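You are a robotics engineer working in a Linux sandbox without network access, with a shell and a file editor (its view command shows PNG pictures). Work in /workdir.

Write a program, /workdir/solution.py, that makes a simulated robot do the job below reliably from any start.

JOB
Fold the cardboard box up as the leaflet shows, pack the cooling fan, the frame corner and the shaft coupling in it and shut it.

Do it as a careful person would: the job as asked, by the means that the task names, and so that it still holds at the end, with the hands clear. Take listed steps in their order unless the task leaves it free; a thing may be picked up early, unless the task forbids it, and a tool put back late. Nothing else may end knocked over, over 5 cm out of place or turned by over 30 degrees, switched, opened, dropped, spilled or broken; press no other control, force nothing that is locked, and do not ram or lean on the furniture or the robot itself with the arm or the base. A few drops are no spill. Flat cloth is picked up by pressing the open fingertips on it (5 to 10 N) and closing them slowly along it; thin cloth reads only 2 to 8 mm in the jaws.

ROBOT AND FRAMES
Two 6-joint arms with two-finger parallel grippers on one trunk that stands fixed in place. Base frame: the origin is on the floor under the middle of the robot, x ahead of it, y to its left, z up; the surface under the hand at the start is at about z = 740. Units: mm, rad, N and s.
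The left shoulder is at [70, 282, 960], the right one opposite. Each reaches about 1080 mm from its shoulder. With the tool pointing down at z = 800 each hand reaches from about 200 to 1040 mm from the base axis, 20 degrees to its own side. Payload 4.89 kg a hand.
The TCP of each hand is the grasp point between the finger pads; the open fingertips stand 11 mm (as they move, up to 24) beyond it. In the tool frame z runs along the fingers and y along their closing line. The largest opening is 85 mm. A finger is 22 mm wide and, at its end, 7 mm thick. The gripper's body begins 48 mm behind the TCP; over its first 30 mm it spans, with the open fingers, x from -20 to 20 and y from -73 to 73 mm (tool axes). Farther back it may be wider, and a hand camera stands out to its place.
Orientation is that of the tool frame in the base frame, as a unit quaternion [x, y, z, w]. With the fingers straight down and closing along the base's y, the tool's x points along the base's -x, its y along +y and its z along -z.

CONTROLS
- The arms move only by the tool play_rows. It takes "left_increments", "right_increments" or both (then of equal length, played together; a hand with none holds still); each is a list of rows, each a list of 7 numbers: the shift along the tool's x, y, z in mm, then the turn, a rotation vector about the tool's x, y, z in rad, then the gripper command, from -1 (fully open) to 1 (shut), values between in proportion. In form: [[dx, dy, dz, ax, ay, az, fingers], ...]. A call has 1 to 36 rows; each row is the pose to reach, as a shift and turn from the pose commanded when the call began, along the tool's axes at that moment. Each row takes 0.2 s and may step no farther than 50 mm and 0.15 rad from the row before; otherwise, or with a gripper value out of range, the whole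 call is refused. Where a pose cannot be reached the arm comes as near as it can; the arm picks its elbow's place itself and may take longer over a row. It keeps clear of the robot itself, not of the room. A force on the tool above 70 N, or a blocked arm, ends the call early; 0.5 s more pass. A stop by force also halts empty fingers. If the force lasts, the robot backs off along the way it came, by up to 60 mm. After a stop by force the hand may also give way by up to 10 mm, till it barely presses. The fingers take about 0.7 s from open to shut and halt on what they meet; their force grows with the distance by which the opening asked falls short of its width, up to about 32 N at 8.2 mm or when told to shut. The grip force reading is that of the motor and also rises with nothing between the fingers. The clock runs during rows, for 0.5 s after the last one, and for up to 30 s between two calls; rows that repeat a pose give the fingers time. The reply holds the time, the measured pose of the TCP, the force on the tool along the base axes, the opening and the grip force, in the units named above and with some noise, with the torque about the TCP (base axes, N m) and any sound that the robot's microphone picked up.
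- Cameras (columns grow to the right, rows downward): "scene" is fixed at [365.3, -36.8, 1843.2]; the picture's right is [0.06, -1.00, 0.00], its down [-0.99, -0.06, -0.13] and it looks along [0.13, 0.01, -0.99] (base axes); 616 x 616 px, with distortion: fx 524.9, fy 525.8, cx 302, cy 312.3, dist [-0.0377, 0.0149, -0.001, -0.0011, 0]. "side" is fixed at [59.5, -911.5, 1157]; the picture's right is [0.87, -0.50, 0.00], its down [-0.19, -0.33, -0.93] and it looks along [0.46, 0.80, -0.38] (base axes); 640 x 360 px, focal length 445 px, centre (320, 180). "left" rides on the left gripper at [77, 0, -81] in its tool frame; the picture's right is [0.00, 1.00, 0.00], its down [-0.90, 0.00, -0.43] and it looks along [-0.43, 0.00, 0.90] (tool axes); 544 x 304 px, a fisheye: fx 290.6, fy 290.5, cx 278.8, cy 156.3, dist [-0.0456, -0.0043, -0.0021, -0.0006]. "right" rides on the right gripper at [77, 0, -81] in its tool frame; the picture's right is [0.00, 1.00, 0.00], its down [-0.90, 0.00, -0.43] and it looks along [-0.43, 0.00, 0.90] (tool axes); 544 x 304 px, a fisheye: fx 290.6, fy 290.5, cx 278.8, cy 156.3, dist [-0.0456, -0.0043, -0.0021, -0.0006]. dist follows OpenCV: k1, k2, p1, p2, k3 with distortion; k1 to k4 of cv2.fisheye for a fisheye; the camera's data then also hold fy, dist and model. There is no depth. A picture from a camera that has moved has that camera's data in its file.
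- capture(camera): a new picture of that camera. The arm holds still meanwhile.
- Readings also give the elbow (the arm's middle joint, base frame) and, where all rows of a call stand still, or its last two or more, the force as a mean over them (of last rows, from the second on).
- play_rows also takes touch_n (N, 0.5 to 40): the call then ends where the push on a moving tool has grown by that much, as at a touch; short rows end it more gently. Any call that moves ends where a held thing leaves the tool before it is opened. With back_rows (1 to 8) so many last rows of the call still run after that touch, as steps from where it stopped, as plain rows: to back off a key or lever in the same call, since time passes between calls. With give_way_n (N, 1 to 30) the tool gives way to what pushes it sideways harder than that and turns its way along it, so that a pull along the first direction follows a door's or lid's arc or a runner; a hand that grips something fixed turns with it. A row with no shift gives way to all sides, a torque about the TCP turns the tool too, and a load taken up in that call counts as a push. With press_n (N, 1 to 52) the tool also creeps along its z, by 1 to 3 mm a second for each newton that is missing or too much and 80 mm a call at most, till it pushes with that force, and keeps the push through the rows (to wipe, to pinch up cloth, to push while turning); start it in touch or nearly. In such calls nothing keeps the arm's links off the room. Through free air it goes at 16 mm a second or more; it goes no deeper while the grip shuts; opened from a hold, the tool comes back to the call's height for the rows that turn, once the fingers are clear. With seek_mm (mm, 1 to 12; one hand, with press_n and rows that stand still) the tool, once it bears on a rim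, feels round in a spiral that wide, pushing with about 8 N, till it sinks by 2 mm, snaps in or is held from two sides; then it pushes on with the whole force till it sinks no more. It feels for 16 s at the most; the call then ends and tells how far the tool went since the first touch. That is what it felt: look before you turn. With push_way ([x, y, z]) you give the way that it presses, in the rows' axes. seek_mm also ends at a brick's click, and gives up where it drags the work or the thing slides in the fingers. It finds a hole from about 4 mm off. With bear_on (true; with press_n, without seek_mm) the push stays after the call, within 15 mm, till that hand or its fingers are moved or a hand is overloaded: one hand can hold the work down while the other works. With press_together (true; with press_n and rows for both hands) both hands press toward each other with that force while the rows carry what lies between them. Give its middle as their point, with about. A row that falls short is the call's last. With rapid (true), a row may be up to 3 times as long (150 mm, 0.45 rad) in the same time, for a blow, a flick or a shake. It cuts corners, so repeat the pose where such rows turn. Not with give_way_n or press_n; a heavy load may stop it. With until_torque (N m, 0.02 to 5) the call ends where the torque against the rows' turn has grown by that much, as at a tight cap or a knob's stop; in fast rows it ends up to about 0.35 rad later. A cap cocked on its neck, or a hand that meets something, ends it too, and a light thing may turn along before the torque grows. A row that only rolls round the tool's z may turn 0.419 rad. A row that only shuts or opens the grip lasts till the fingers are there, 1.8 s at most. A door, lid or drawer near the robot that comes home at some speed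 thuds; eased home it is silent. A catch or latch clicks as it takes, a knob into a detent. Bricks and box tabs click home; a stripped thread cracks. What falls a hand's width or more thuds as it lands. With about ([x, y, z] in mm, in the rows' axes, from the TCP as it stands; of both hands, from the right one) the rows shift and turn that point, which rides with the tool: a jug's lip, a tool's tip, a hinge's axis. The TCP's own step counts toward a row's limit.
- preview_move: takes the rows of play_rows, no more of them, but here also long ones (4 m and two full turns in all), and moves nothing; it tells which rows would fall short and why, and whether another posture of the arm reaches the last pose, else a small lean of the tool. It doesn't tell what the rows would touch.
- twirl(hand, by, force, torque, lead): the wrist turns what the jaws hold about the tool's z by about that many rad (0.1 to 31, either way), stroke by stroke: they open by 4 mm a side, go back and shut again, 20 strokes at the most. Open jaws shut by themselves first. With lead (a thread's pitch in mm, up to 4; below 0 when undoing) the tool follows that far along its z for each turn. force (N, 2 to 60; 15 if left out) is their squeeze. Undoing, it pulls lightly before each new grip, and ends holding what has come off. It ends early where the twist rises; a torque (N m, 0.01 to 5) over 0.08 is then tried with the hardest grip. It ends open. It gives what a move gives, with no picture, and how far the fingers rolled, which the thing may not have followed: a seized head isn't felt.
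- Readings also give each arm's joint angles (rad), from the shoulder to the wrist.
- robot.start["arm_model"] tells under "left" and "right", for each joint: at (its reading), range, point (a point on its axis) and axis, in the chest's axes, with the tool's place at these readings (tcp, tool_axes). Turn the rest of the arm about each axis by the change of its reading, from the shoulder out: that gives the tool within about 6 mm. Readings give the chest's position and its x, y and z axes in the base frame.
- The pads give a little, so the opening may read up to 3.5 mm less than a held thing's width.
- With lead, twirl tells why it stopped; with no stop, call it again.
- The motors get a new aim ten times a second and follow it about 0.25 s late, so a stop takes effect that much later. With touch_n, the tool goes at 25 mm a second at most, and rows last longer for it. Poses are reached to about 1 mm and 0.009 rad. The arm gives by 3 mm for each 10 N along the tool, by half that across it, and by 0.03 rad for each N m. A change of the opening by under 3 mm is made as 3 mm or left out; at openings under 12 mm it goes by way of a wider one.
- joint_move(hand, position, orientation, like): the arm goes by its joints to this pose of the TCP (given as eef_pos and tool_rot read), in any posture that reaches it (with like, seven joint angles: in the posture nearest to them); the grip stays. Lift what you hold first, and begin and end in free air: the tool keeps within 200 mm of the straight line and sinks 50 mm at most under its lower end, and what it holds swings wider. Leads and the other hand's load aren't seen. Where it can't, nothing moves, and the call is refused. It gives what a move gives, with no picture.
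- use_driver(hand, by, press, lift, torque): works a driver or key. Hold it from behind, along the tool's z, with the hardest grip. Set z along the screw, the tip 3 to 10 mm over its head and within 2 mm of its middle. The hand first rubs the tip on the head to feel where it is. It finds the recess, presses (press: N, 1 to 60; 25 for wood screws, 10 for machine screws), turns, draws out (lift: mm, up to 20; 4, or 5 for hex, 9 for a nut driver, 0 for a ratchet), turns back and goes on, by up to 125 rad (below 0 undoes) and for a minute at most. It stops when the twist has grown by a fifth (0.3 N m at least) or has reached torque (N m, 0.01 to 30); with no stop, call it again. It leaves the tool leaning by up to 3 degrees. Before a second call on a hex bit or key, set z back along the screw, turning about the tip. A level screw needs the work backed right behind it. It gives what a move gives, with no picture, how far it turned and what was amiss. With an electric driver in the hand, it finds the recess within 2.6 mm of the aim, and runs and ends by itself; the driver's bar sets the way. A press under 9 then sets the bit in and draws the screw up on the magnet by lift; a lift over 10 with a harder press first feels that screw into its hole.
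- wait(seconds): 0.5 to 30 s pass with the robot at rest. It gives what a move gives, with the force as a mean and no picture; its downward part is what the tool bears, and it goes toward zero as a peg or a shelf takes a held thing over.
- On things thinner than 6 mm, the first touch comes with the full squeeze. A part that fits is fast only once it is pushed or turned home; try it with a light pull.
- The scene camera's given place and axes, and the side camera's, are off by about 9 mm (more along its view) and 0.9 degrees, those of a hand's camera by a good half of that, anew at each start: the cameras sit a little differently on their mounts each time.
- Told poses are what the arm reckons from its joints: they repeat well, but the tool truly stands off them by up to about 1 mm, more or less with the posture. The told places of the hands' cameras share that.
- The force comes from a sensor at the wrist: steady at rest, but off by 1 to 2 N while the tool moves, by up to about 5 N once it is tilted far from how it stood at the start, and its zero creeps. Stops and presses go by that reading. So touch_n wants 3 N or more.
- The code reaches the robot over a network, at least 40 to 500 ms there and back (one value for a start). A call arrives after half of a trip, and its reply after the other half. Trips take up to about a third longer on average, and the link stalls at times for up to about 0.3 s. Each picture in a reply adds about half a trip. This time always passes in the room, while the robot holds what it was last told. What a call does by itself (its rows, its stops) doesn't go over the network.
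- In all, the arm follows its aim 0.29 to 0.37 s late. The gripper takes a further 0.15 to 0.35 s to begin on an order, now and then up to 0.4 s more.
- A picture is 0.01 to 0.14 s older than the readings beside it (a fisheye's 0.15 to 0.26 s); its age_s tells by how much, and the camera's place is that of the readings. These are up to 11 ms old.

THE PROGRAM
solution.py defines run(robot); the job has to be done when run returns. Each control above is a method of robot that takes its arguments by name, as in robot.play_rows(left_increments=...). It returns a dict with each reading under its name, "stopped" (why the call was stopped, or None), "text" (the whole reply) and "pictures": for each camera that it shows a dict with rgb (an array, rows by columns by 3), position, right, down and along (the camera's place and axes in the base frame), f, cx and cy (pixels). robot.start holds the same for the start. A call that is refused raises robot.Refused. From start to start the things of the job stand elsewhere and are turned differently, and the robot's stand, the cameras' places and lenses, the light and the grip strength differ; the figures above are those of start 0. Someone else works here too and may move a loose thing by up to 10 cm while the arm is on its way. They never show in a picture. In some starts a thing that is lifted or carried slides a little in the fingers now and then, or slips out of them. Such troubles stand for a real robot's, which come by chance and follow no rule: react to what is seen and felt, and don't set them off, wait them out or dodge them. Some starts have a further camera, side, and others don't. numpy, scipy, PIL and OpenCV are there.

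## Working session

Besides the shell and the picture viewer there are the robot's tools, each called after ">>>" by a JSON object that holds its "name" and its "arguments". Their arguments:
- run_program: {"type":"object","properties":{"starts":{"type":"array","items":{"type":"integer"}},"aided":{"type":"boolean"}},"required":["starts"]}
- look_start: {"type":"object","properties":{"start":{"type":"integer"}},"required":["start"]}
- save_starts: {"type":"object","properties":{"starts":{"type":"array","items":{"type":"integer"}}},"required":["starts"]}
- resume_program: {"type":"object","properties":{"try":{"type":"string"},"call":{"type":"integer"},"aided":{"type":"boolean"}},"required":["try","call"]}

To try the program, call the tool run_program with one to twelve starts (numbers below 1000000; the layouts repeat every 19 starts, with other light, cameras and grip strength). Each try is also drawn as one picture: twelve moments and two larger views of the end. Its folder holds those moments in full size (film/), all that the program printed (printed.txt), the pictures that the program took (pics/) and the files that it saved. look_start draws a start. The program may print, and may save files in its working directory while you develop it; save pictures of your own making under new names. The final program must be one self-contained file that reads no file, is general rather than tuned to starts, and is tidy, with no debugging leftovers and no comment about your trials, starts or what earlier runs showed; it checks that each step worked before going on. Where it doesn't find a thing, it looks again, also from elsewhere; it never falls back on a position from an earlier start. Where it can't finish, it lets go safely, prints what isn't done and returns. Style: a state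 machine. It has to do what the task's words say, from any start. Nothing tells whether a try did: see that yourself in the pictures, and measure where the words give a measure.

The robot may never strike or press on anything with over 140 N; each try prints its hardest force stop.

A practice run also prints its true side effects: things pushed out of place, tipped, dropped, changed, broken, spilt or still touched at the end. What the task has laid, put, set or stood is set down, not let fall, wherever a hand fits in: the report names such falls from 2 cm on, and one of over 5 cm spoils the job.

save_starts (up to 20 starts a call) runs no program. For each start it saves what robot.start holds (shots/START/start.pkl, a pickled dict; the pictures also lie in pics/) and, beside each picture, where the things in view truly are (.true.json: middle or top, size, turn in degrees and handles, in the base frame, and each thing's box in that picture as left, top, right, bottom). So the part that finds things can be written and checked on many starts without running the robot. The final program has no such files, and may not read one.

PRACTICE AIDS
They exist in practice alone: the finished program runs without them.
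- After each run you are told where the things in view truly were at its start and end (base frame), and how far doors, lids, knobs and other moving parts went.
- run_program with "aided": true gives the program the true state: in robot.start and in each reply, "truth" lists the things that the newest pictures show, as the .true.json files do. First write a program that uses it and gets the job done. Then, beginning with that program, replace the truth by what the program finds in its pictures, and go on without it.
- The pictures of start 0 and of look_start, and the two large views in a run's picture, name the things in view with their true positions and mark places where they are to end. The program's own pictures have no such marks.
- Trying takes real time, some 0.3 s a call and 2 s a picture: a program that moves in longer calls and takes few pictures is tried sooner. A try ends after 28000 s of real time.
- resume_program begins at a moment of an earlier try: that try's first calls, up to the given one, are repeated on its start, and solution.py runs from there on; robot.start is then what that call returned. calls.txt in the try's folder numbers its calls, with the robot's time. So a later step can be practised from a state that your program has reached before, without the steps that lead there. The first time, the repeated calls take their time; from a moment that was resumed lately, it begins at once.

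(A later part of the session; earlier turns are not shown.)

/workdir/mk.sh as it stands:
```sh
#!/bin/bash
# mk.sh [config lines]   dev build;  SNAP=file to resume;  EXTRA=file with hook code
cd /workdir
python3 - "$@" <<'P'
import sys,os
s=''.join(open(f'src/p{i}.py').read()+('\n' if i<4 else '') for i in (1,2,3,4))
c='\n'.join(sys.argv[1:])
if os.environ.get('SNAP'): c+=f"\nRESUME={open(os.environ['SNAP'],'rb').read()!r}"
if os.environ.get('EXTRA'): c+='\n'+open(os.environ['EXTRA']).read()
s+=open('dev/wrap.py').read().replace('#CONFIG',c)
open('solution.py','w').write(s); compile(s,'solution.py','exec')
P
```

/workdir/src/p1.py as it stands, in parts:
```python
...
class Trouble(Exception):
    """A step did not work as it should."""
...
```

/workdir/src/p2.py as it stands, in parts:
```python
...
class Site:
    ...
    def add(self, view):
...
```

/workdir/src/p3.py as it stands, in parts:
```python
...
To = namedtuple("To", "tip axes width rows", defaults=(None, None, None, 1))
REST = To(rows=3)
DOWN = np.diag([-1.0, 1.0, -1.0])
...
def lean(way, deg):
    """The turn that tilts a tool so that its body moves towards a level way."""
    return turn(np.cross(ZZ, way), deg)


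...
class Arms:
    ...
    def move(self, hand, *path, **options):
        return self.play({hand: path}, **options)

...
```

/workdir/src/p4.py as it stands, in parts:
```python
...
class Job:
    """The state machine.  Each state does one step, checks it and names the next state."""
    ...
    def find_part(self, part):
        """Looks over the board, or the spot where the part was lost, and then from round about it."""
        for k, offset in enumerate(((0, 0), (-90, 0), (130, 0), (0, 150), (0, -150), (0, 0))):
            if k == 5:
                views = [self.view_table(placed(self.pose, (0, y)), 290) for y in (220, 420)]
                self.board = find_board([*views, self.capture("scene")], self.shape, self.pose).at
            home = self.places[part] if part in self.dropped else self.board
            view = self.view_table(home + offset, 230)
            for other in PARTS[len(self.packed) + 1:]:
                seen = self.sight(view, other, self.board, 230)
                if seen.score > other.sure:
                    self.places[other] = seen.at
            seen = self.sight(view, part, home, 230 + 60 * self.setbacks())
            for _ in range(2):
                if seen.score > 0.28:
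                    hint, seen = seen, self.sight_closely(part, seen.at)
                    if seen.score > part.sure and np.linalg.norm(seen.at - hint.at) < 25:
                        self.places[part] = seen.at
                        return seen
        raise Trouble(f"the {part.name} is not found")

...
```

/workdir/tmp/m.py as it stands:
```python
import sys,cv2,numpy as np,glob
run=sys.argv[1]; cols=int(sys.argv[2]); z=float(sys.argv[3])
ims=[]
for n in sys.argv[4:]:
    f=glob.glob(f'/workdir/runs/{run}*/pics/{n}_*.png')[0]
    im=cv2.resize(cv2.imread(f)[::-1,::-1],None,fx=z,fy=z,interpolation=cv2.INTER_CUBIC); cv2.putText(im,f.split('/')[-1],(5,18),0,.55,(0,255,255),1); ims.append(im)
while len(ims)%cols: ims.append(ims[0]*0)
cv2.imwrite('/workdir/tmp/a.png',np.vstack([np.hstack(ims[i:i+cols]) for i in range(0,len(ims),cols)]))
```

>>> {"name": "resume_program", "arguments": {"try": "053_start16", "call": 223, "aided": true}}

```text
start 16: the program ran to its end; ended at 669 s after 74 calls; force stops 0; side effects: none; picture: runs/054_start16/film.png
truly, at the start (base frame, mm): cardboard box middle [405.0, -161.0, 741.0], turned 164.0 degrees; cooling fan middle [355.0, 280.0, 758.0], turned -19.0 degrees; cardboard box inside top [404.0, -163.0, 743.0], turned 164.0 degrees; frame corner middle [319.0, 203.0, 762.0], turned -33.0 degrees; shaft coupling middle [284.0, 126.0, 763.0], turned -25.0 degrees; cardboard box leaflet middle [707.0, -95.0, 873.0], turned -83.0 degrees; cardboard box left side middle [524.0, -196.0, 741.0], turned to 0.0 degrees (shut 90.0, open 0.0); cardboard box left front ear middle [554.0, -93.0, 741.0], turned to -0.0 degrees (shut 90.0, open 0.0); cardboard box left back ear middle [494.0, -299.0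, 741.0], turned to 0.0 degrees (shut 90.0, open 0.0); trial print middle [930.0, 350.0, 785.0], turned -76.0 degrees; printed cone middle [910.0, 430.0, 775.0], turned -90.0 degrees; cardboard box front wall middle [435.0, -56.0, 741.0], turned to -0.0 degrees (shut 90.0, open 0.0); cardboard box wall top middle [444.0, -27.0, 741.0], turned to -0.0 degrees (shut 90.0, open 0.0); teal filament reel middle [880.0, 595.0, 773.0], turned -70.0 degrees; cardboard box inner wall middle [453.0, 3.0, 741.0], turned to 0.0 degrees (shut 90.0, open 0.0); cardboard box back wall middle [374.0, -266.0, 741.0], turned to -0.0 degrees (shut 90.0, open 0.0)
truly, at the end (base frame, mm): cardboard box middle [461.0, 46.0, 741.0], turned 180.0 degrees; cooling fan middle [510.0, 43.0, 753.0], turned -93.0 degrees; cardboard box inside top [461.0, 44.0, 743.0], turned 180.0 degrees; frame corner middle [460.0, 25.0, 757.0], turned 0.0 degrees; shaft coupling middle [409.0, 44.0, 758.0], turned -24.0 degrees; cardboard box wall top middle [461.0, 125.0, 797.0], turned to 85.1 degrees (shut 90.0, open 0.0); cardboard box lid middle [461.0, 39.0, 797.0], turned to 92.2 degrees (shut 90.0, open 0.0); cardboard box lid flap middle [461.0, 116.0, 774.0], turned to 87.5 degrees (shut 90.0, open 0.0); cardboard box right front ear middle [394.0, 125.0, 769.0], turned to 89.6 degrees (shut 90.0, open 0.0); cardboard box inner wall middle [461.0, 121.0, 770.0], turned to 94.1 degrees (shut 90.0, open 0.0); cardboard box front wall middle [461.0, 128.0, 769.0], turned to 89.5 degrees (shut 90.0, open 0.0); cardboard box right lid wing middle [370.0, 43.0, 775.0], turned to 92.3 degrees (shut 90.0, open 0.0); cardboard box left front ear middle [528.0, 124.0, 769.0], turned to 89.6 degrees (shut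 90.0, open 0.0); cardboard box right side middle [364.0, 46.0, 769.0], turned to 89.4 degrees (shut 90.0, open 0.0); cardboard box left lid wing middle [552.0, 42.0, 775.0], turned to 92.7 degrees (shut 90.0, open 0.0); cardboard box left side middle [558.0, 46.0, 769.0], turned to 89.6 degrees (shut 90.0, open 0.0)
truly, parts that move: cardboard box left side turns from 90 (shut) to 0 (open) degrees: 0 at the start, 0 to 152.3 on the way, 89.6 at the end; cardboard box left front ear turns from 90 (shut) to 0 (open) degrees: -0 at the start, -56.5 to 157.5 on the way, 89.6 at the end; cardboard box left back ear turns from 90 (shut) to 0 (open) degrees: 0 at the start, -56.5 to 155.9 on the way, 89.5 at the end; cardboard box front wall turns from 90 (shut) to 0 (open) degrees: -0 at the start, -0 to 90.5 on the way, 89.5 at the end; cardboard box wall top turns from 90 (shut) to 0 (open) degrees: -0 at the start, -0 to 98 on the way, 85.1 at the end; cardboard box inner wall turns from 90 (shut) to 0 (open) degrees: 0 at the start, 0 to 107.7 on the way, 94.1 at the end; cardboard box back wall turns from 90 (shut) to 0 (open) degrees: -0 at the start, -0.4 to 90.5 on the way, 87.7 at the end; cardboard box left lid wing turns from 90 (shut) to 0 (open) degrees: 0 at the start, 0 to 93.9 on the way, 92.7 at the end
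```

```bash
cd /workdir; grep -v " fit " runs/054_start16/log.txt | cut -c1-160
```

```text
== PACK #0 530s pics 0 lid flap=54 rim=85 N.side=89 N.front ear=90 N.back ear=84 inner=94 N.lid wing=93 front=90 back=31 F.front ear=90
  sight frame corner left 0.66 [320.5 206.5] -33 err [1.5 3.5] yaw -33.0
  sight shaft coupling left 0.39 [284.5 127. ] 0 err [0.5 1. ] yaw -25.0
  sight cooling fan left 0.79 [355.  281.5] -15 err [0.  1.5] yaw -19.0
  sight cooling fan left 0.93 [356.5 281.5] -15 err [1.5 1.5] yaw -19.0
== PACK #18 564s pics 4 
  sight shaft coupling left 0.39 [284.5 127. ] 0 err [0.5 1. ] yaw -25.0
  sight frame corner left 0.65 [320.5 205. ] -33 err [1.5 2. ] yaw -33.0
  sight frame corner left 0.59 [319. 205.] -33 err [0. 2.] yaw -33.0
== PACK #36 597s pics 8 
  sight shaft coupling left 0.38 [284.5 125.5] 0 err [ 0.5 -0.5] yaw -25.0
  sight shaft coupling left 0.83 [284.5 125.5] 0 err [ 0.5 -0.5] yaw -25.0
== SHUT #54 629s pics 12 
    #63 651s L [ -0.5  73.6 110.1] F[-0.7  2.3  3. ] w60 R [ -0.1 -58.8  61.3] F[ 0.4 -1.2 -0.9] w68 stopped in row 9 (right hand): the held thing left the tool
    #66 656s L [ 0.5 74.1 66.4] F[-1.1  3.8  2.3] w60 R [  0.4 -57.4  54.4] F[ 0.4 -2.5 -0.7] w64 stopped in row 8 (right hand): the held thing left the tool   
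    #68 660s L [-0.3 95.8 71.2] F[-0.5 -0.3  1.5] w60 R [  0.3 -54.   51.2] F[0.5 0.4 0.2] w62 stopped in row 9 (right hand): the held thing left the tool   
The box is folded, packed and shut.
== end #74 669s pics 16 {}
```

```bash
cd /workdir; sed -i 's/if seen.score > other.sure:/if seen.score > 0.3:/' src/p4.py; for s in 16 26 12; do awk '/^== INNER_WALL/{f=1} /^== BACK_WALL/{f=0} f' runs/053_start$s/log.txt | grep -v " fit " | cut -c1-150 | sed 's/F.front ear=[0-9]*//; s/N.front ear=[0-9]*//' | tail -n +3; done; for d in runs/053_start*; do echo $d $(awk '/^== INNER_WALL/{f=1} /^== BACK_WALL/{f=0} f' $d/log.txt | grep -n click | cut -c1-3 | tr '\n' ' '); done
```

```text
    #118 293s L [-0.1 67.8 14.8] F[ 1.  -2.5  3.8] w34  F.side=90  front=90 rim=98 inner=53  N.side=90  
    #119 294s L [-0.1 67.8 14.8] F[ 0.8 -2.8  3.6] w34    
    #120 300s L [-0.3 80.2 13. ] F[  1.  -16.9   0.3] w27   rim=73 inner=99   
    #121 303s L [-0.7 83.1 12.9] F[  0.3 -14.   -2.1] w26  rim=70 inner=106  
    #122 306s L [ 0.3 83.4  7. ] F[ -0.9 -13.2  10.3] w26    
    #123 309s L [-0.2 87.4  6.8] F[  3.4 -18.8  -9.6] w27  rim=72 inner=108  
    #124 312s L [-0.2 87.4  6.6] F[ -1.  -14.4   3.1] w26    
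    #125 315s L [-0.8 88.9  8.5] F[  2.7 -22.1 -11.1] w27    tilt 1
    #126 318s L [-1.  88.9  6.5] F[ -0.5 -14.3   1.5] w26  rim=74 inner=106  
    #127 321s L [  0.4  81.2 100.3] F[ 0.3 -0.2 -0.3] w24  rim=78 inner=101  
    #128 323s L [-39.8 119.8 234.6] F[ 0.1  0.1 -0.5] w85    
    #130 325s L [ 0.4 76.9 71.9] F[ 0.1 -0.1  0. ] w0    
    #131 327s L [ 0.6 76.7 58.6] F[ 0.6 -0.4  1.4] w0 heard: click, click | stopped in row 9 (left hand): touch rim=81 inner=98  
    #132 330s L [ 0.6 75.4 57.3] F[-4.2  1.1 24.7] w0  rim=86 inner=93  
    #133 331s L [-0.5 78.7 79.1] F[-0.1 -0.3 -0.2] w0    
    #134 333s L [-38.9 119.6 235.2] F[ 0.3 -0.2 -0.1] w85    
    #118 310s L [ 0.3 68.3 15. ] F[-0.8 -2.3  3.5] w35   F.side=90 front=90 rim=98 inner=54  N.side=90  
    #119 312s L [ 0.3 68.3 14.9] F[-0.7 -2.4  3.3] w35    
    #120 314s L [ 0.2 69.2 13. ] F[ 2.7 -2.7  0.3] w24 stopped in row 6 (left hand): the held thing left the tool front=89 inner=63  
    #121 316s L [-0.2 70.2 13.5] F[ 3.1 -1.3  0.5] w24 stopped in row 2 (left hand): the held thing left the tool rim=93 inner=69  
    #122 320s L [-0.1 79.1 13.6] F[  0.2 -16.6   1.7] w26  rim=75 inner=95  
    #123 323s L [ 0.1 80.6 13.5] F[  1.4 -16.    0.2] w26  rim=73 inner=99  
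    #124 326s L [ 0.4 80.4  6.8] F[  1.6 -15.1  11.9] w26    
    #125 329s L [-0.1 87.2  6.7] F[  3.3 -18.3  -6.4] w26  rim=71 inner=110  
    #126 333s L [-0.2 87.2  6.2] F[  1.1 -13.5   4.1] w26  rim=75 inner=105  
    #127 336s L [-1.2 89.3  7.9] F[  2.2 -21.2 -10.9] w27    tilt 1
    #128 339s L [-1.1 88.9  6.2] F[ -0.5 -14.3  -1.7] w26    
    #129 342s L [  1.3  81.7 100.4] F[-0.4 -0.1  0.1] w24  rim=77 inner=102  
    #130 344s L [-39.2 120.6 235.1] F[-0.6 -0.1 -0.6] w85    
    #132 346s L [-0.1 76.3 72.1] F[-0.1 -0.3 -0.3] w0    
    #133 349s L [-0.1 77.  59.1] F[ 0.5 -0.4  0.8] w0 heard: click, click | stopped in row 10 (left hand): touch rim=81 inner=98  
    #134 352s L [-0.3 75.5 57.7] F[-4.7  3.2 25.7] w0  front=90 rim=87 inner=92  
    #135 353s L [ 0.  77.7 77.5] F[-0.1 -0.2 -0.4] w0    
    #136 356s L [-40.5 120.1 235. ] F[-0.1 -0.3 -0.6] w85    
    #118 300s L [ 0.4 66.9 16. ] F[ 2.1 -1.6  1. ] w34 stopped in row 36 (left hand): the held thing left the tool  front=90 rim=97 inne
    #119 301s L [ 0.2 68.7 15. ] F[ 0.4 -1.7  2.9] w34  inner=52  
    #120 308s L [-0.5 81.8 11.5] F[  0.8 -13.3  -2.2] w26  rim=73 inner=100  
    #121 311s L [-0.4 88.3 11.5] F[  1.2 -11.6  -6.2] w25  rim=71 inner=110  
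    #122 314s L [-0.1 88.8  9.3] F[ -2.4 -14.1   9. ] w26 heard: click, click rim=80 inner=100  
    #123 317s L [-0.2 82.2 95.1] F[ 0.2  0.  -1.4] w24  inner=98  
    #124 318s L [-0.  76.6 72.4] F[ 0.2  0.2 -0.4] w0    
    #125 321s L [-0.1 77.6 58.5] F[ 0.2 -0.2  0.3] w0 stopped in row 10 (left hand): touch   
    #126 324s L [ 0.4 76.2 56.8] F[-7.9  1.9 27.1] w0  rim=94 inner=85  
    #127 325s L [-0.4 77.6 78.1] F[ 0.  -0.1 -0.8] w0    
    #128 327s L [-39.9 119.6 235.5] F[ 0.9  0.2 -0.6] w85    
runs/053_start12 7:
runs/053_start16 16:
runs/053_start20 18:
runs/053_start23 17:
runs/053_start26 18:
runs/053_start32 17:
runs/053_start41 16:
runs/053_start57 13:
runs/053_start63 17:
runs/053_start8 8:
```

```bash
cd /workdir; cat > dev/x9.py <<'E'
_pick = Job.pick
_done = set()
def _p(self, part):
    _pick(self, part)
    if part.name in _done: return
    _done.add(part.name); arms = self.arms
    spot, tilt, way = DROPS[len(self.packed)]
    arms.frame = np.zeros(3)
    arms.move("left", To((*spot, 85), DOWN), To((*spot, 80), lean(way, tilt) @ DOWN), REST, To(width=60), REST, REST, To((*spot, 100), DOWN, 0), REST, REST)
    arms.frame = self.pose
    raise Trouble("test drop")
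Job.pick = _p
E
EXTRA=dev/x9.py SNAP=runs/053_start26/snap_226_PACK.b64 ./mk.sh "VERBOSE=1" "BOARD_AT=(425,138)" "STOP='SHUT'" "DROPS=[((450,-40),55,XX),((480,-60),60,XX),((440,20),50,YY)]"
```

```text
(no output)
```

>>> {"name": "resume_program", "arguments": {"try": "053_start26", "call": 226, "aided": true}}

```text
start 26: the program ran to its end; ended at 803 s after 110 calls; force stops 0; side effects: none; picture: runs/055_start26/film.png
truly, at the start (base frame, mm): cardboard box middle [423.0, -250.0, 741.0], turned 155.0 degrees; cooling fan middle [356.0, 69.0, 758.0], turned 140.0 degrees; cardboard box inside top [423.0, -251.0, 743.0], turned 155.0 degrees; frame corner middle [417.0, 128.0, 762.0], turned 126.0 degrees; shaft coupling middle [478.0, 187.0, 763.0], turned 134.0 degrees; cardboard box leaflet middle [743.0, -226.0, 873.0], turned -88.0 degrees; cardboard box left front ear middle [581.0, -205.0, 741.0], turned to -0.0 degrees (shut 90.0, open 0.0); cardboard box left side middle [536.0, -302.0, 741.0], turned to 0.0 degrees (shut 90.0, open 0.0); printed cone middle [910.0, 330.0, 775.0], turned -90.0 degrees; trial print middle [930.0, 250.0, 785.0], turned -76.0 degrees; teal filament reel middle [880.0, 495.0, 773.0], turned -70.0 degrees; cardboard box left back ear middle [490.0, -400.0, 741.0], turned to 0.0 degrees (shut 90.0, open 0.0); cardboard box front wall middle [470.0, -151.0, 741.0], turned to -0.0 degrees (shut 90.0, open 0.0); cardboard box wall top middle [483.0, -123.0, 741.0], turned to -0.0 degrees (shut 90.0, open 0.0); cardboard box inner wall middle [496.0, -95.0, 741.0], turned to -0.0 degrees (shut 90.0, open 0.0); cardboard box back wall middle [377.0, -349.0, 741.0], turned to -0.0 degrees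 (shut 90.0, open 0.0)
truly, at the end (base frame, mm): cardboard box middle [481.0, -298.0, 741.0], turned -170.0 degrees; cooling fan middle [532.0, -292.0, 753.0], turned 100.0 degrees; cardboard box inside top [481.0, -300.0, 743.0], turned -170.0 degrees; frame corner middle [476.0, -283.0, 757.0], turned 99.0 degrees; shaft coupling middle [418.0, -312.0, 756.0], turned -169.0 degrees; cardboard box lid flap middle [528.0, -561.0, 866.0], turned to 52.7 degrees (shut 90.0, open 0.0); cardboard box wall top middle [467.0, -221.0, 797.0], turned to 87.5 degrees (shut 90.0, open 0.0); cardboard box right side middle [385.0, -315.0, 769.0], turned to 89.6 degrees (shut 90.0, open 0.0); cardboard box right front ear middle [400.0, -233.0, 769.0], turned to 89.6 degrees (shut 90.0, open 0.0); cardboard box inner wall middle [467.0, -225.0, 770.0], turned to 91.7 degrees (shut 90.0, open 0.0); cardboard box front wall middle [466.0, -218.0, 769.0], turned to 89.5 degrees (shut 90.0, open 0.0); cardboard box right back ear middle [428.0, -390.0, 769.0], turned to 84.4 degrees (shut 90.0, open 0.0); cardboard box right lid wing middle [425.0, -500.0, 826.0], turned to 93.3 degrees (shut 90.0, open 0.0); cardboard box lid middle [515.0, -491.0, 806.0], turned to -0.8 degrees (shut 90.0, open 0.0); cardboard box left front ear middle [533.0, -209.0, 769.0], turned to 89.6 degrees (shut 90.0, open 0.0); cardboard box back wall middle [499.0, -402.0, 755.0], turned to 29.7 degrees (shut 90.0, open 0.0)
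truly, parts that move: cardboard box left front ear turns from 90 (shut) to 0 (open) degrees: -0 at the start, -59 to 157.3 on the way, 89.6 at the end; cardboard box left side turns from 90 (shut) to 0 (open) degrees: 0 at the start, 0 to 153.3 on the way, 89.9 at the end; cardboard box left back ear turns from 90 (shut) to 0 (open) degrees: 0 at the start, -59 to 157 on the way, 85.1 at the end; cardboard box front wall turns from 90 (shut) to 0 (open) degrees: -0 at the start, -0 to 90.5 on the way, 89.5 at the end; cardboard box wall top turns from 90 (shut) to 0 (open) degrees: -0 at the start, -0 to 98 on the way, 87.5 at the end; cardboard box inner wall turns from 90 (shut) to 0 (open) degrees: -0 at the start, -0 to 109.5 on the way, 91.7 at the end; cardboard box back wall turns from 90 (shut) to 0 (open) degrees: -0 at the start, -0.5 to 84.6 on the way, 29.7 at the end; cardboard box lid turns from 90 (shut) to 0 (open) degrees: 0 at the start, -1 to 0.3 on the way, -0.8 at the end
```

```bash
cd /workdir; grep -v " fit " runs/055_start26/log.txt | cut -c1-140; ls runs/055_start26/pics | grep png | tr '\n' ' '
```

```text
== PACK #0 575s pics 0 lid flap=53 rim=88 N.side=90 N.front ear=90 inner=92 front=90 N.back ear=84 N.lid wing=93 F.front ear=90 back=30
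  sight frame corner left 0.65 [417.5 126. ] 30 err [ 0.5 -2. ] yaw 126.0
  sight shaft coupling left 0.72 [480.5 187.5] 0 err [2.5 0.5] yaw 134.0
  sight cooling fan left 0.88 [357.5  70.5] -39 err [1.5 1.5] yaw 140.0
  sight cooling fan left 0.92 [357.5  70.5] -39 err [1.5 1.5] yaw 140.0
PACK: test drop
== PACK #17 612s pics 4 
  sight frame corner left 0.69 [419.  127.5] 36 err [ 2.  -0.5] yaw 126.0
  sight shaft coupling left 0.62 [480.5 187.5] 0 err [2.5 0.5] yaw 134.0
  sight cooling fan left 0.93 [418.6  10.6] -5.710594177246094 err [-0.4  0.6] yaw 85.0
  sight cooling fan left 0.99 [420.3  10.9] -4.398712158203125 err [1.3 0.9] yaw 85.0
== PACK #37 651s pics 9 
  sight shaft coupling left 0.74 [480.5 187.5] 0 err [2.5 0.5] yaw 134.0
  sight frame corner left 0.66 [417.5 126. ] 30 err [ 0.5 -2. ] yaw 126.0
  sight frame corner left 0.64 [417.5 126. ] 30 err [ 0.5 -2. ] yaw 126.0
PACK: test drop
== PACK #54 688s pics 13 
  sight shaft coupling left 0.58 [480.5 187.5] 0 err [2.5 0.5] yaw 134.0
  sight frame corner left 0.93 [481.1  -6.5] 0.0 err [3.1 0.5] yaw 93.0
  sight frame corner left 0.99 [478.7  -7.3] 3.012787342071533 err [ 0.7 -0.3] yaw 93.0
== PACK #74 727s pics 18 
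  sight shaft coupling left 0.72 [480.5 187.5] 0 err [2.5 0.5] yaw 134.0
  sight shaft coupling left 0.83 [480.5 187.5] 0 err [2.5 0.5] yaw 134.0
PACK: test drop
== PACK #90 762s pics 22 
  sight shaft coupling left 0.95 [438.4 -17.3] 0.0 err [-2.6 -0.3] yaw 174.0
  sight shaft coupling left 0.98 [442.2 -17.5] 15.945395469665527 err [ 1.2 -0.5] yaw 174.0
== SHUT #110 802s pics 27 
== end #110 802s pics 27 {'PACK0': 1, 'PACK1': 1, 'PACK2': 1}
269_left.png 271_left.png 273_left.png 286_left.png 287_right.png 289_left.png 291_left.png 293_left.png 302_right.png 308_left.png 310_left.png 312_left.png 325_left.png 326_right.png 328_left.png 330_left.png 333_left.png 341_right.png 347_left.png 349_left.png 352_left.png 363_left.png 364_right.png 366_left.png 368_left.png 370_left.png 379_right.png 385_left.png 
```

```bash
cd /workdir; python3 tmp/m.py 055 3 1 293 333 370 312 349 385
```

```text
(no output)
```

View /workdir/tmp/a.png

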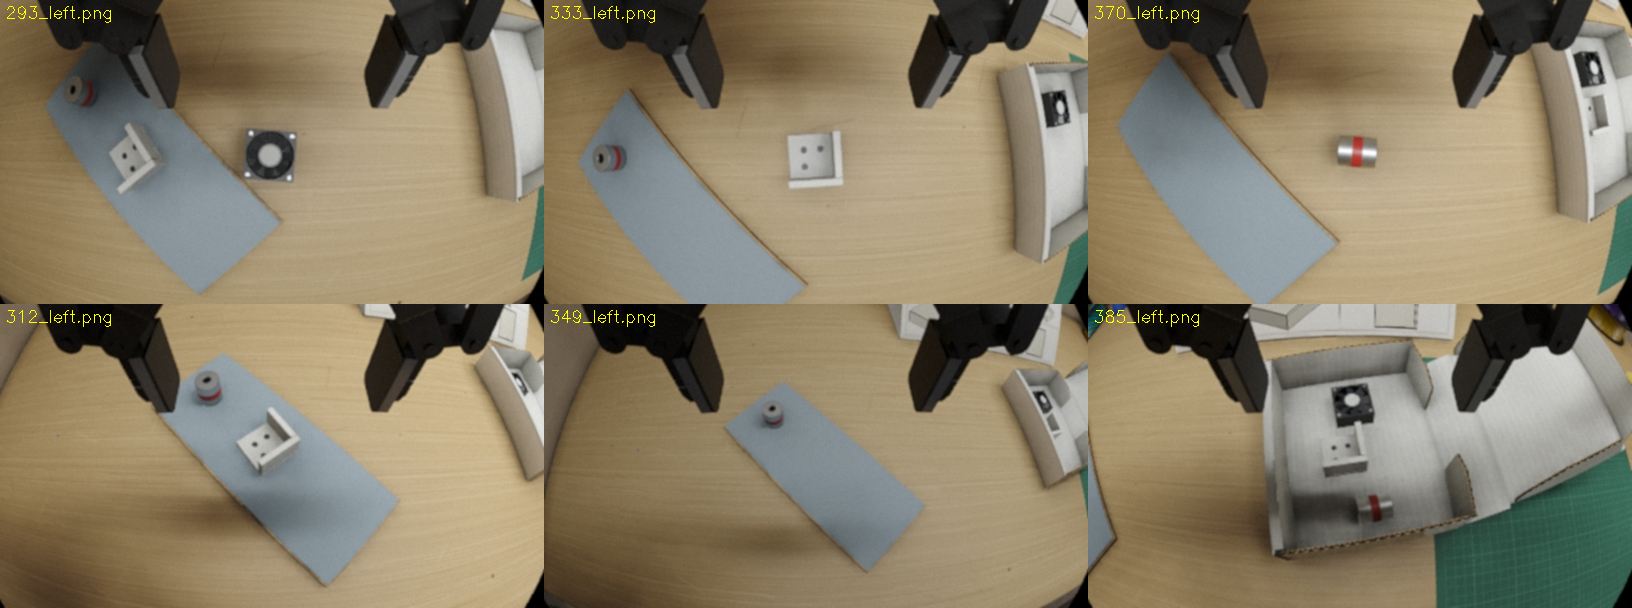

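```bash
cd /workdir; wc -l src/*.py; cat mk.sh; cat dev/wrap.py; cat tr.sh
```

```text
  133 src/p1.py
  409 src/p2.py
  365 src/p3.py
  702 src/p4.py
 1609 total
#!/bin/bash
# mk.sh [config lines]   dev build;  SNAP=file to resume;  EXTRA=file with hook code
cd /workdir
python3 - "$@" <<'P'
import sys,os
s=''.join(open(f'src/p{i}.py').read()+('\n' if i<4 else '') for i in (1,2,3,4))
c='\n'.join(sys.argv[1:])
if os.environ.get('SNAP'): c+=f"\nRESUME={open(os.environ['SNAP'],'rb').read()!r}"
if os.environ.get('EXTRA'): c+='\n'+open(os.environ['EXTRA']).read()
s+=open('dev/wrap.py').read().replace('#CONFIG',c)
open('solution.py','w').write(s); compile(s,'solution.py','exec')
P


# ======== development wrapper ========
import pickle, base64, zlib, time, builtins, traceback
np.set_printoptions(precision=1, suppress=True, linewidth=200)
_log = open("log.txt", "w", buffering=1)
def print(*a):
    _log.write(" ".join(str(x) for x in a) + "\n")
STOP = None
RESUME = None
VERBOSE = 1
HOOK = None
BOARD_AT = None
#CONFIG

class Proxy:
    def __init__(s, robot):
        s.r = robot; s.start = robot.start; s.Refused = robot.Refused; s.n = 0; s.T = {}; s.t = 0; s.seen = {}; s.job = None; s.pics = 0
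        s.upd(robot.start)
    def upd(s, r):
        s.t = r.get("time_s", s.t)
        for t in r.get("truth") or []: s.T[t["name"].replace("cardboard box ", "")] = t
    def __getattr__(s, name):
        f = getattr(s.r, name)
        def g(**kw):
            r = f(**kw); s.n += 1; s.upd(r)
            if name == "capture": s.pics += 1
            if name == "play_rows":
                extra = [l for l in r["text"].split("\n") if l and not l.startswith(("left_", "right_", "chest", "time_s", "left joints", "right joints", "stops so far"))]
                e = " | ".join(extra).replace("; the commanded pose is now the measured one", "").replace("the force on the tool changed by as much as was asked; the commanded pose now lies on the row's line, as far along as the tool got", "touch")
                if VERBOSE > 1 or (e and "touch" not in e):
                    a = s.job.arms; old = a.reading; a.reading = r; tip = lambda h: a.in_frame(*a.measured(h), min(85, max(0, a.width(h)))).tip
                    print(f"    #{s.n} {s.t:.0f}s", *[f"{h[0].upper()} {tip(h)} F{a.force(h)} w{a.width(h):.0f}" for h in HANDS if h + "_increments" in kw], e[:260], s.angles() if VERBOSE > 1 else "", (f"box {s.box()}" if VERBOSE > 2 else ""), f"tilt {s.T['cardboard box']['tilt']}" if s.T.get("cardboard box", {}).get("tilt") else "")
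                    a.reading = old
            return r
        return g
    def angles(s):
        a = {n.replace(" wall", "").replace("left ", "F.").replace("right ", "N.").replace("wall top", "rim"): round(t["now"]) for n, t in s.T.items() if "now" in t and abs(t["now"] - s.seen.get(n, 0)) > 1.5}
        s.seen.update({n: t["now"] for n, t in s.T.items() if "now" in t and abs(t["now"] - s.seen.get(n, 0)) > 1.5})
        return " ".join(f"{k}={v}" for k, v in a.items())
    def box(s):
        b = s.T.get("cardboard box")
        return None if b is None else np.array([*b["centre"][:2], b["yaw"] % 360 - 180])

_BoxFit = BoxFit
class BoxFit(_BoxFit):
    def __init__(s, views, shape, pose, *a, **k):
        t = time.process_time()
        super().__init__(views, shape, pose, *a, **k)
        b = PX.box()
        print(f"  #{PX.n} {PX.t:.0f}s fit {'+'.join(v.camera.name[0] for v in views)} q{s.quality:.2f} {np.round(s.qualities * 100)} {s.pose} moved {s.pose - pose}", f"err {s.pose - b}" if b is not None else "",
              {n: round(v) for n, v in s.shape.items() if abs(v - shape[n]) > 4} or "", PX.angles(), f"{time.process_time() - t:.1f}s")

class DevPlanner(Planner):
    def best_place(s, state, shape, pose, margin):
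        t = time.process_time(); n = PX.n
        p = super().best_place(state, shape, pose, margin)
        print(f"  plan {state.name} from {pose} margin {s.work_margin(TASKS[state], [pose])} to {p}", "" if p is None else f"work {s.work_margin(TASKS[state], [p])} body {s.body_margin(shape, [p])}", f"{PX.n - n} previews {time.process_time() - t:.1f}s")
        return p
Planner = DevPlanner

class DevJob(Job):
    def sight(s, view, part, centre, reach):
        r = super().sight(view, part, centre, reach)
        t = PX.T.get(part.name)
        print(f"  sight {part.name} {view.camera.name} {r.score:.2f} {r.at} {r.turn}", "" if t is None else f"err {r.at - t['centre'][:2]} yaw {t.get('yaw')}")
        return r

def snapshot(job):
    d = {k: v for k, v in job.__dict__.items() if k not in ("robot", "arms", "planner", "steps", "site", "cameras", "state", "held", "places", "hints", "packed", "failures", "carried", "dropped", "contents")}
    return dict(plain=d, detail=job.contents and job.contents.detail, dropped=[p.name for p in job.dropped], state=job.state.name, held=job.held and tuple(job.held), places={p.name: v for p, v in job.places.items()}, packed=[p.name for p in job.packed],
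                cams={n: (c.fix, c.tint) for n, c in job.cameras.items()}, site=(job.site.bare, job.site.under_box), aims=job.arms.aims, clicks=job.arms.clicks, model=PX.start.get("arm_model"), chest=PX.start.get("chest position"))

def run(robot):
    global PX
    PX = Proxy(robot)
    snap = pickle.loads(zlib.decompress(base64.b64decode(RESUME))) if RESUME else None
    if snap: PX.start = {**robot.start, "arm_model": snap["model"], "chest position": snap["chest"]}
    job = PX.job = DevJob(PX)
    if snap:
        by = {p.name: p for p in PARTS}
        job.__dict__.update(snap["plain"]); job.state = State[snap["state"]]; job.held = snap["held"] and (ON_LID if tuple(snap["held"]) == tuple(ON_LID) else Hold(*snap["held"]))
        job.places = {by[n]: v for n, v in snap.get("places", {}).items()}; job.packed = [by[n] for n in snap["packed"]]
        job.dropped = {by[n] for n in snap.get("dropped", {})}
        if job.board is None: job.board = np.array(BOARD_AT, float)
        job.contents = Contents.__new__(Contents); job.contents.detail = snap.get("detail") if snap.get("detail") is not None else Contents.X > 999
        for n, (fix, tint) in snap["cams"].items(): job.cameras[n].fix, job.cameras[n].tint = fix, tint
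        job.site.bare, job.site.under_box = snap["site"]; job.site.update()
        job.arms.aims = snap["aims"]; job.arms.clicks = snap.get("clicks", 2 * (job.state.value > State.INNER_WALL.value)); job.arms.frame = job.pose
    class Stop(BaseException): pass
    def wrapped(state, step):
        def f():
            print(f"== {state.name} #{PX.n} {PX.t:.0f}s pics {PX.pics}", PX.angles())
            if job.pose is not None: open(f"snap_{PX.n}_{state.name}.b64", "wb").write(base64.b64encode(zlib.compress(pickle.dumps(snapshot(job)))))
            if STOP and state.name == STOP: raise Stop
            if HOOK: HOOK(job, state)
            return step()
        return f
    job.steps = {k: wrapped(k, v) for k, v in job.steps.items()}
    try: job.run()
    except Stop:
        if HOOK: HOOK(job, None)
    except Exception: print(traceback.format_exc())
    print(f"== end #{PX.n} {PX.t:.0f}s pics {PX.pics}", dict((k[0].name + str(k[1]), v) for k, v in job.failures.items() if v))
#!/bin/bash
for d in $(ls -d /workdir/runs/$1_start* | sort -t t -k4 -V); do echo "## $(basename $d) $(grep '^== end' $d/log.txt | cut -c8-)"; grep -E "^[A-Z_]+: |^While|^Not|Traceback|Error" $d/log.txt | cut -c1-120 | uniq -c | head -${2:-6}; done
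```

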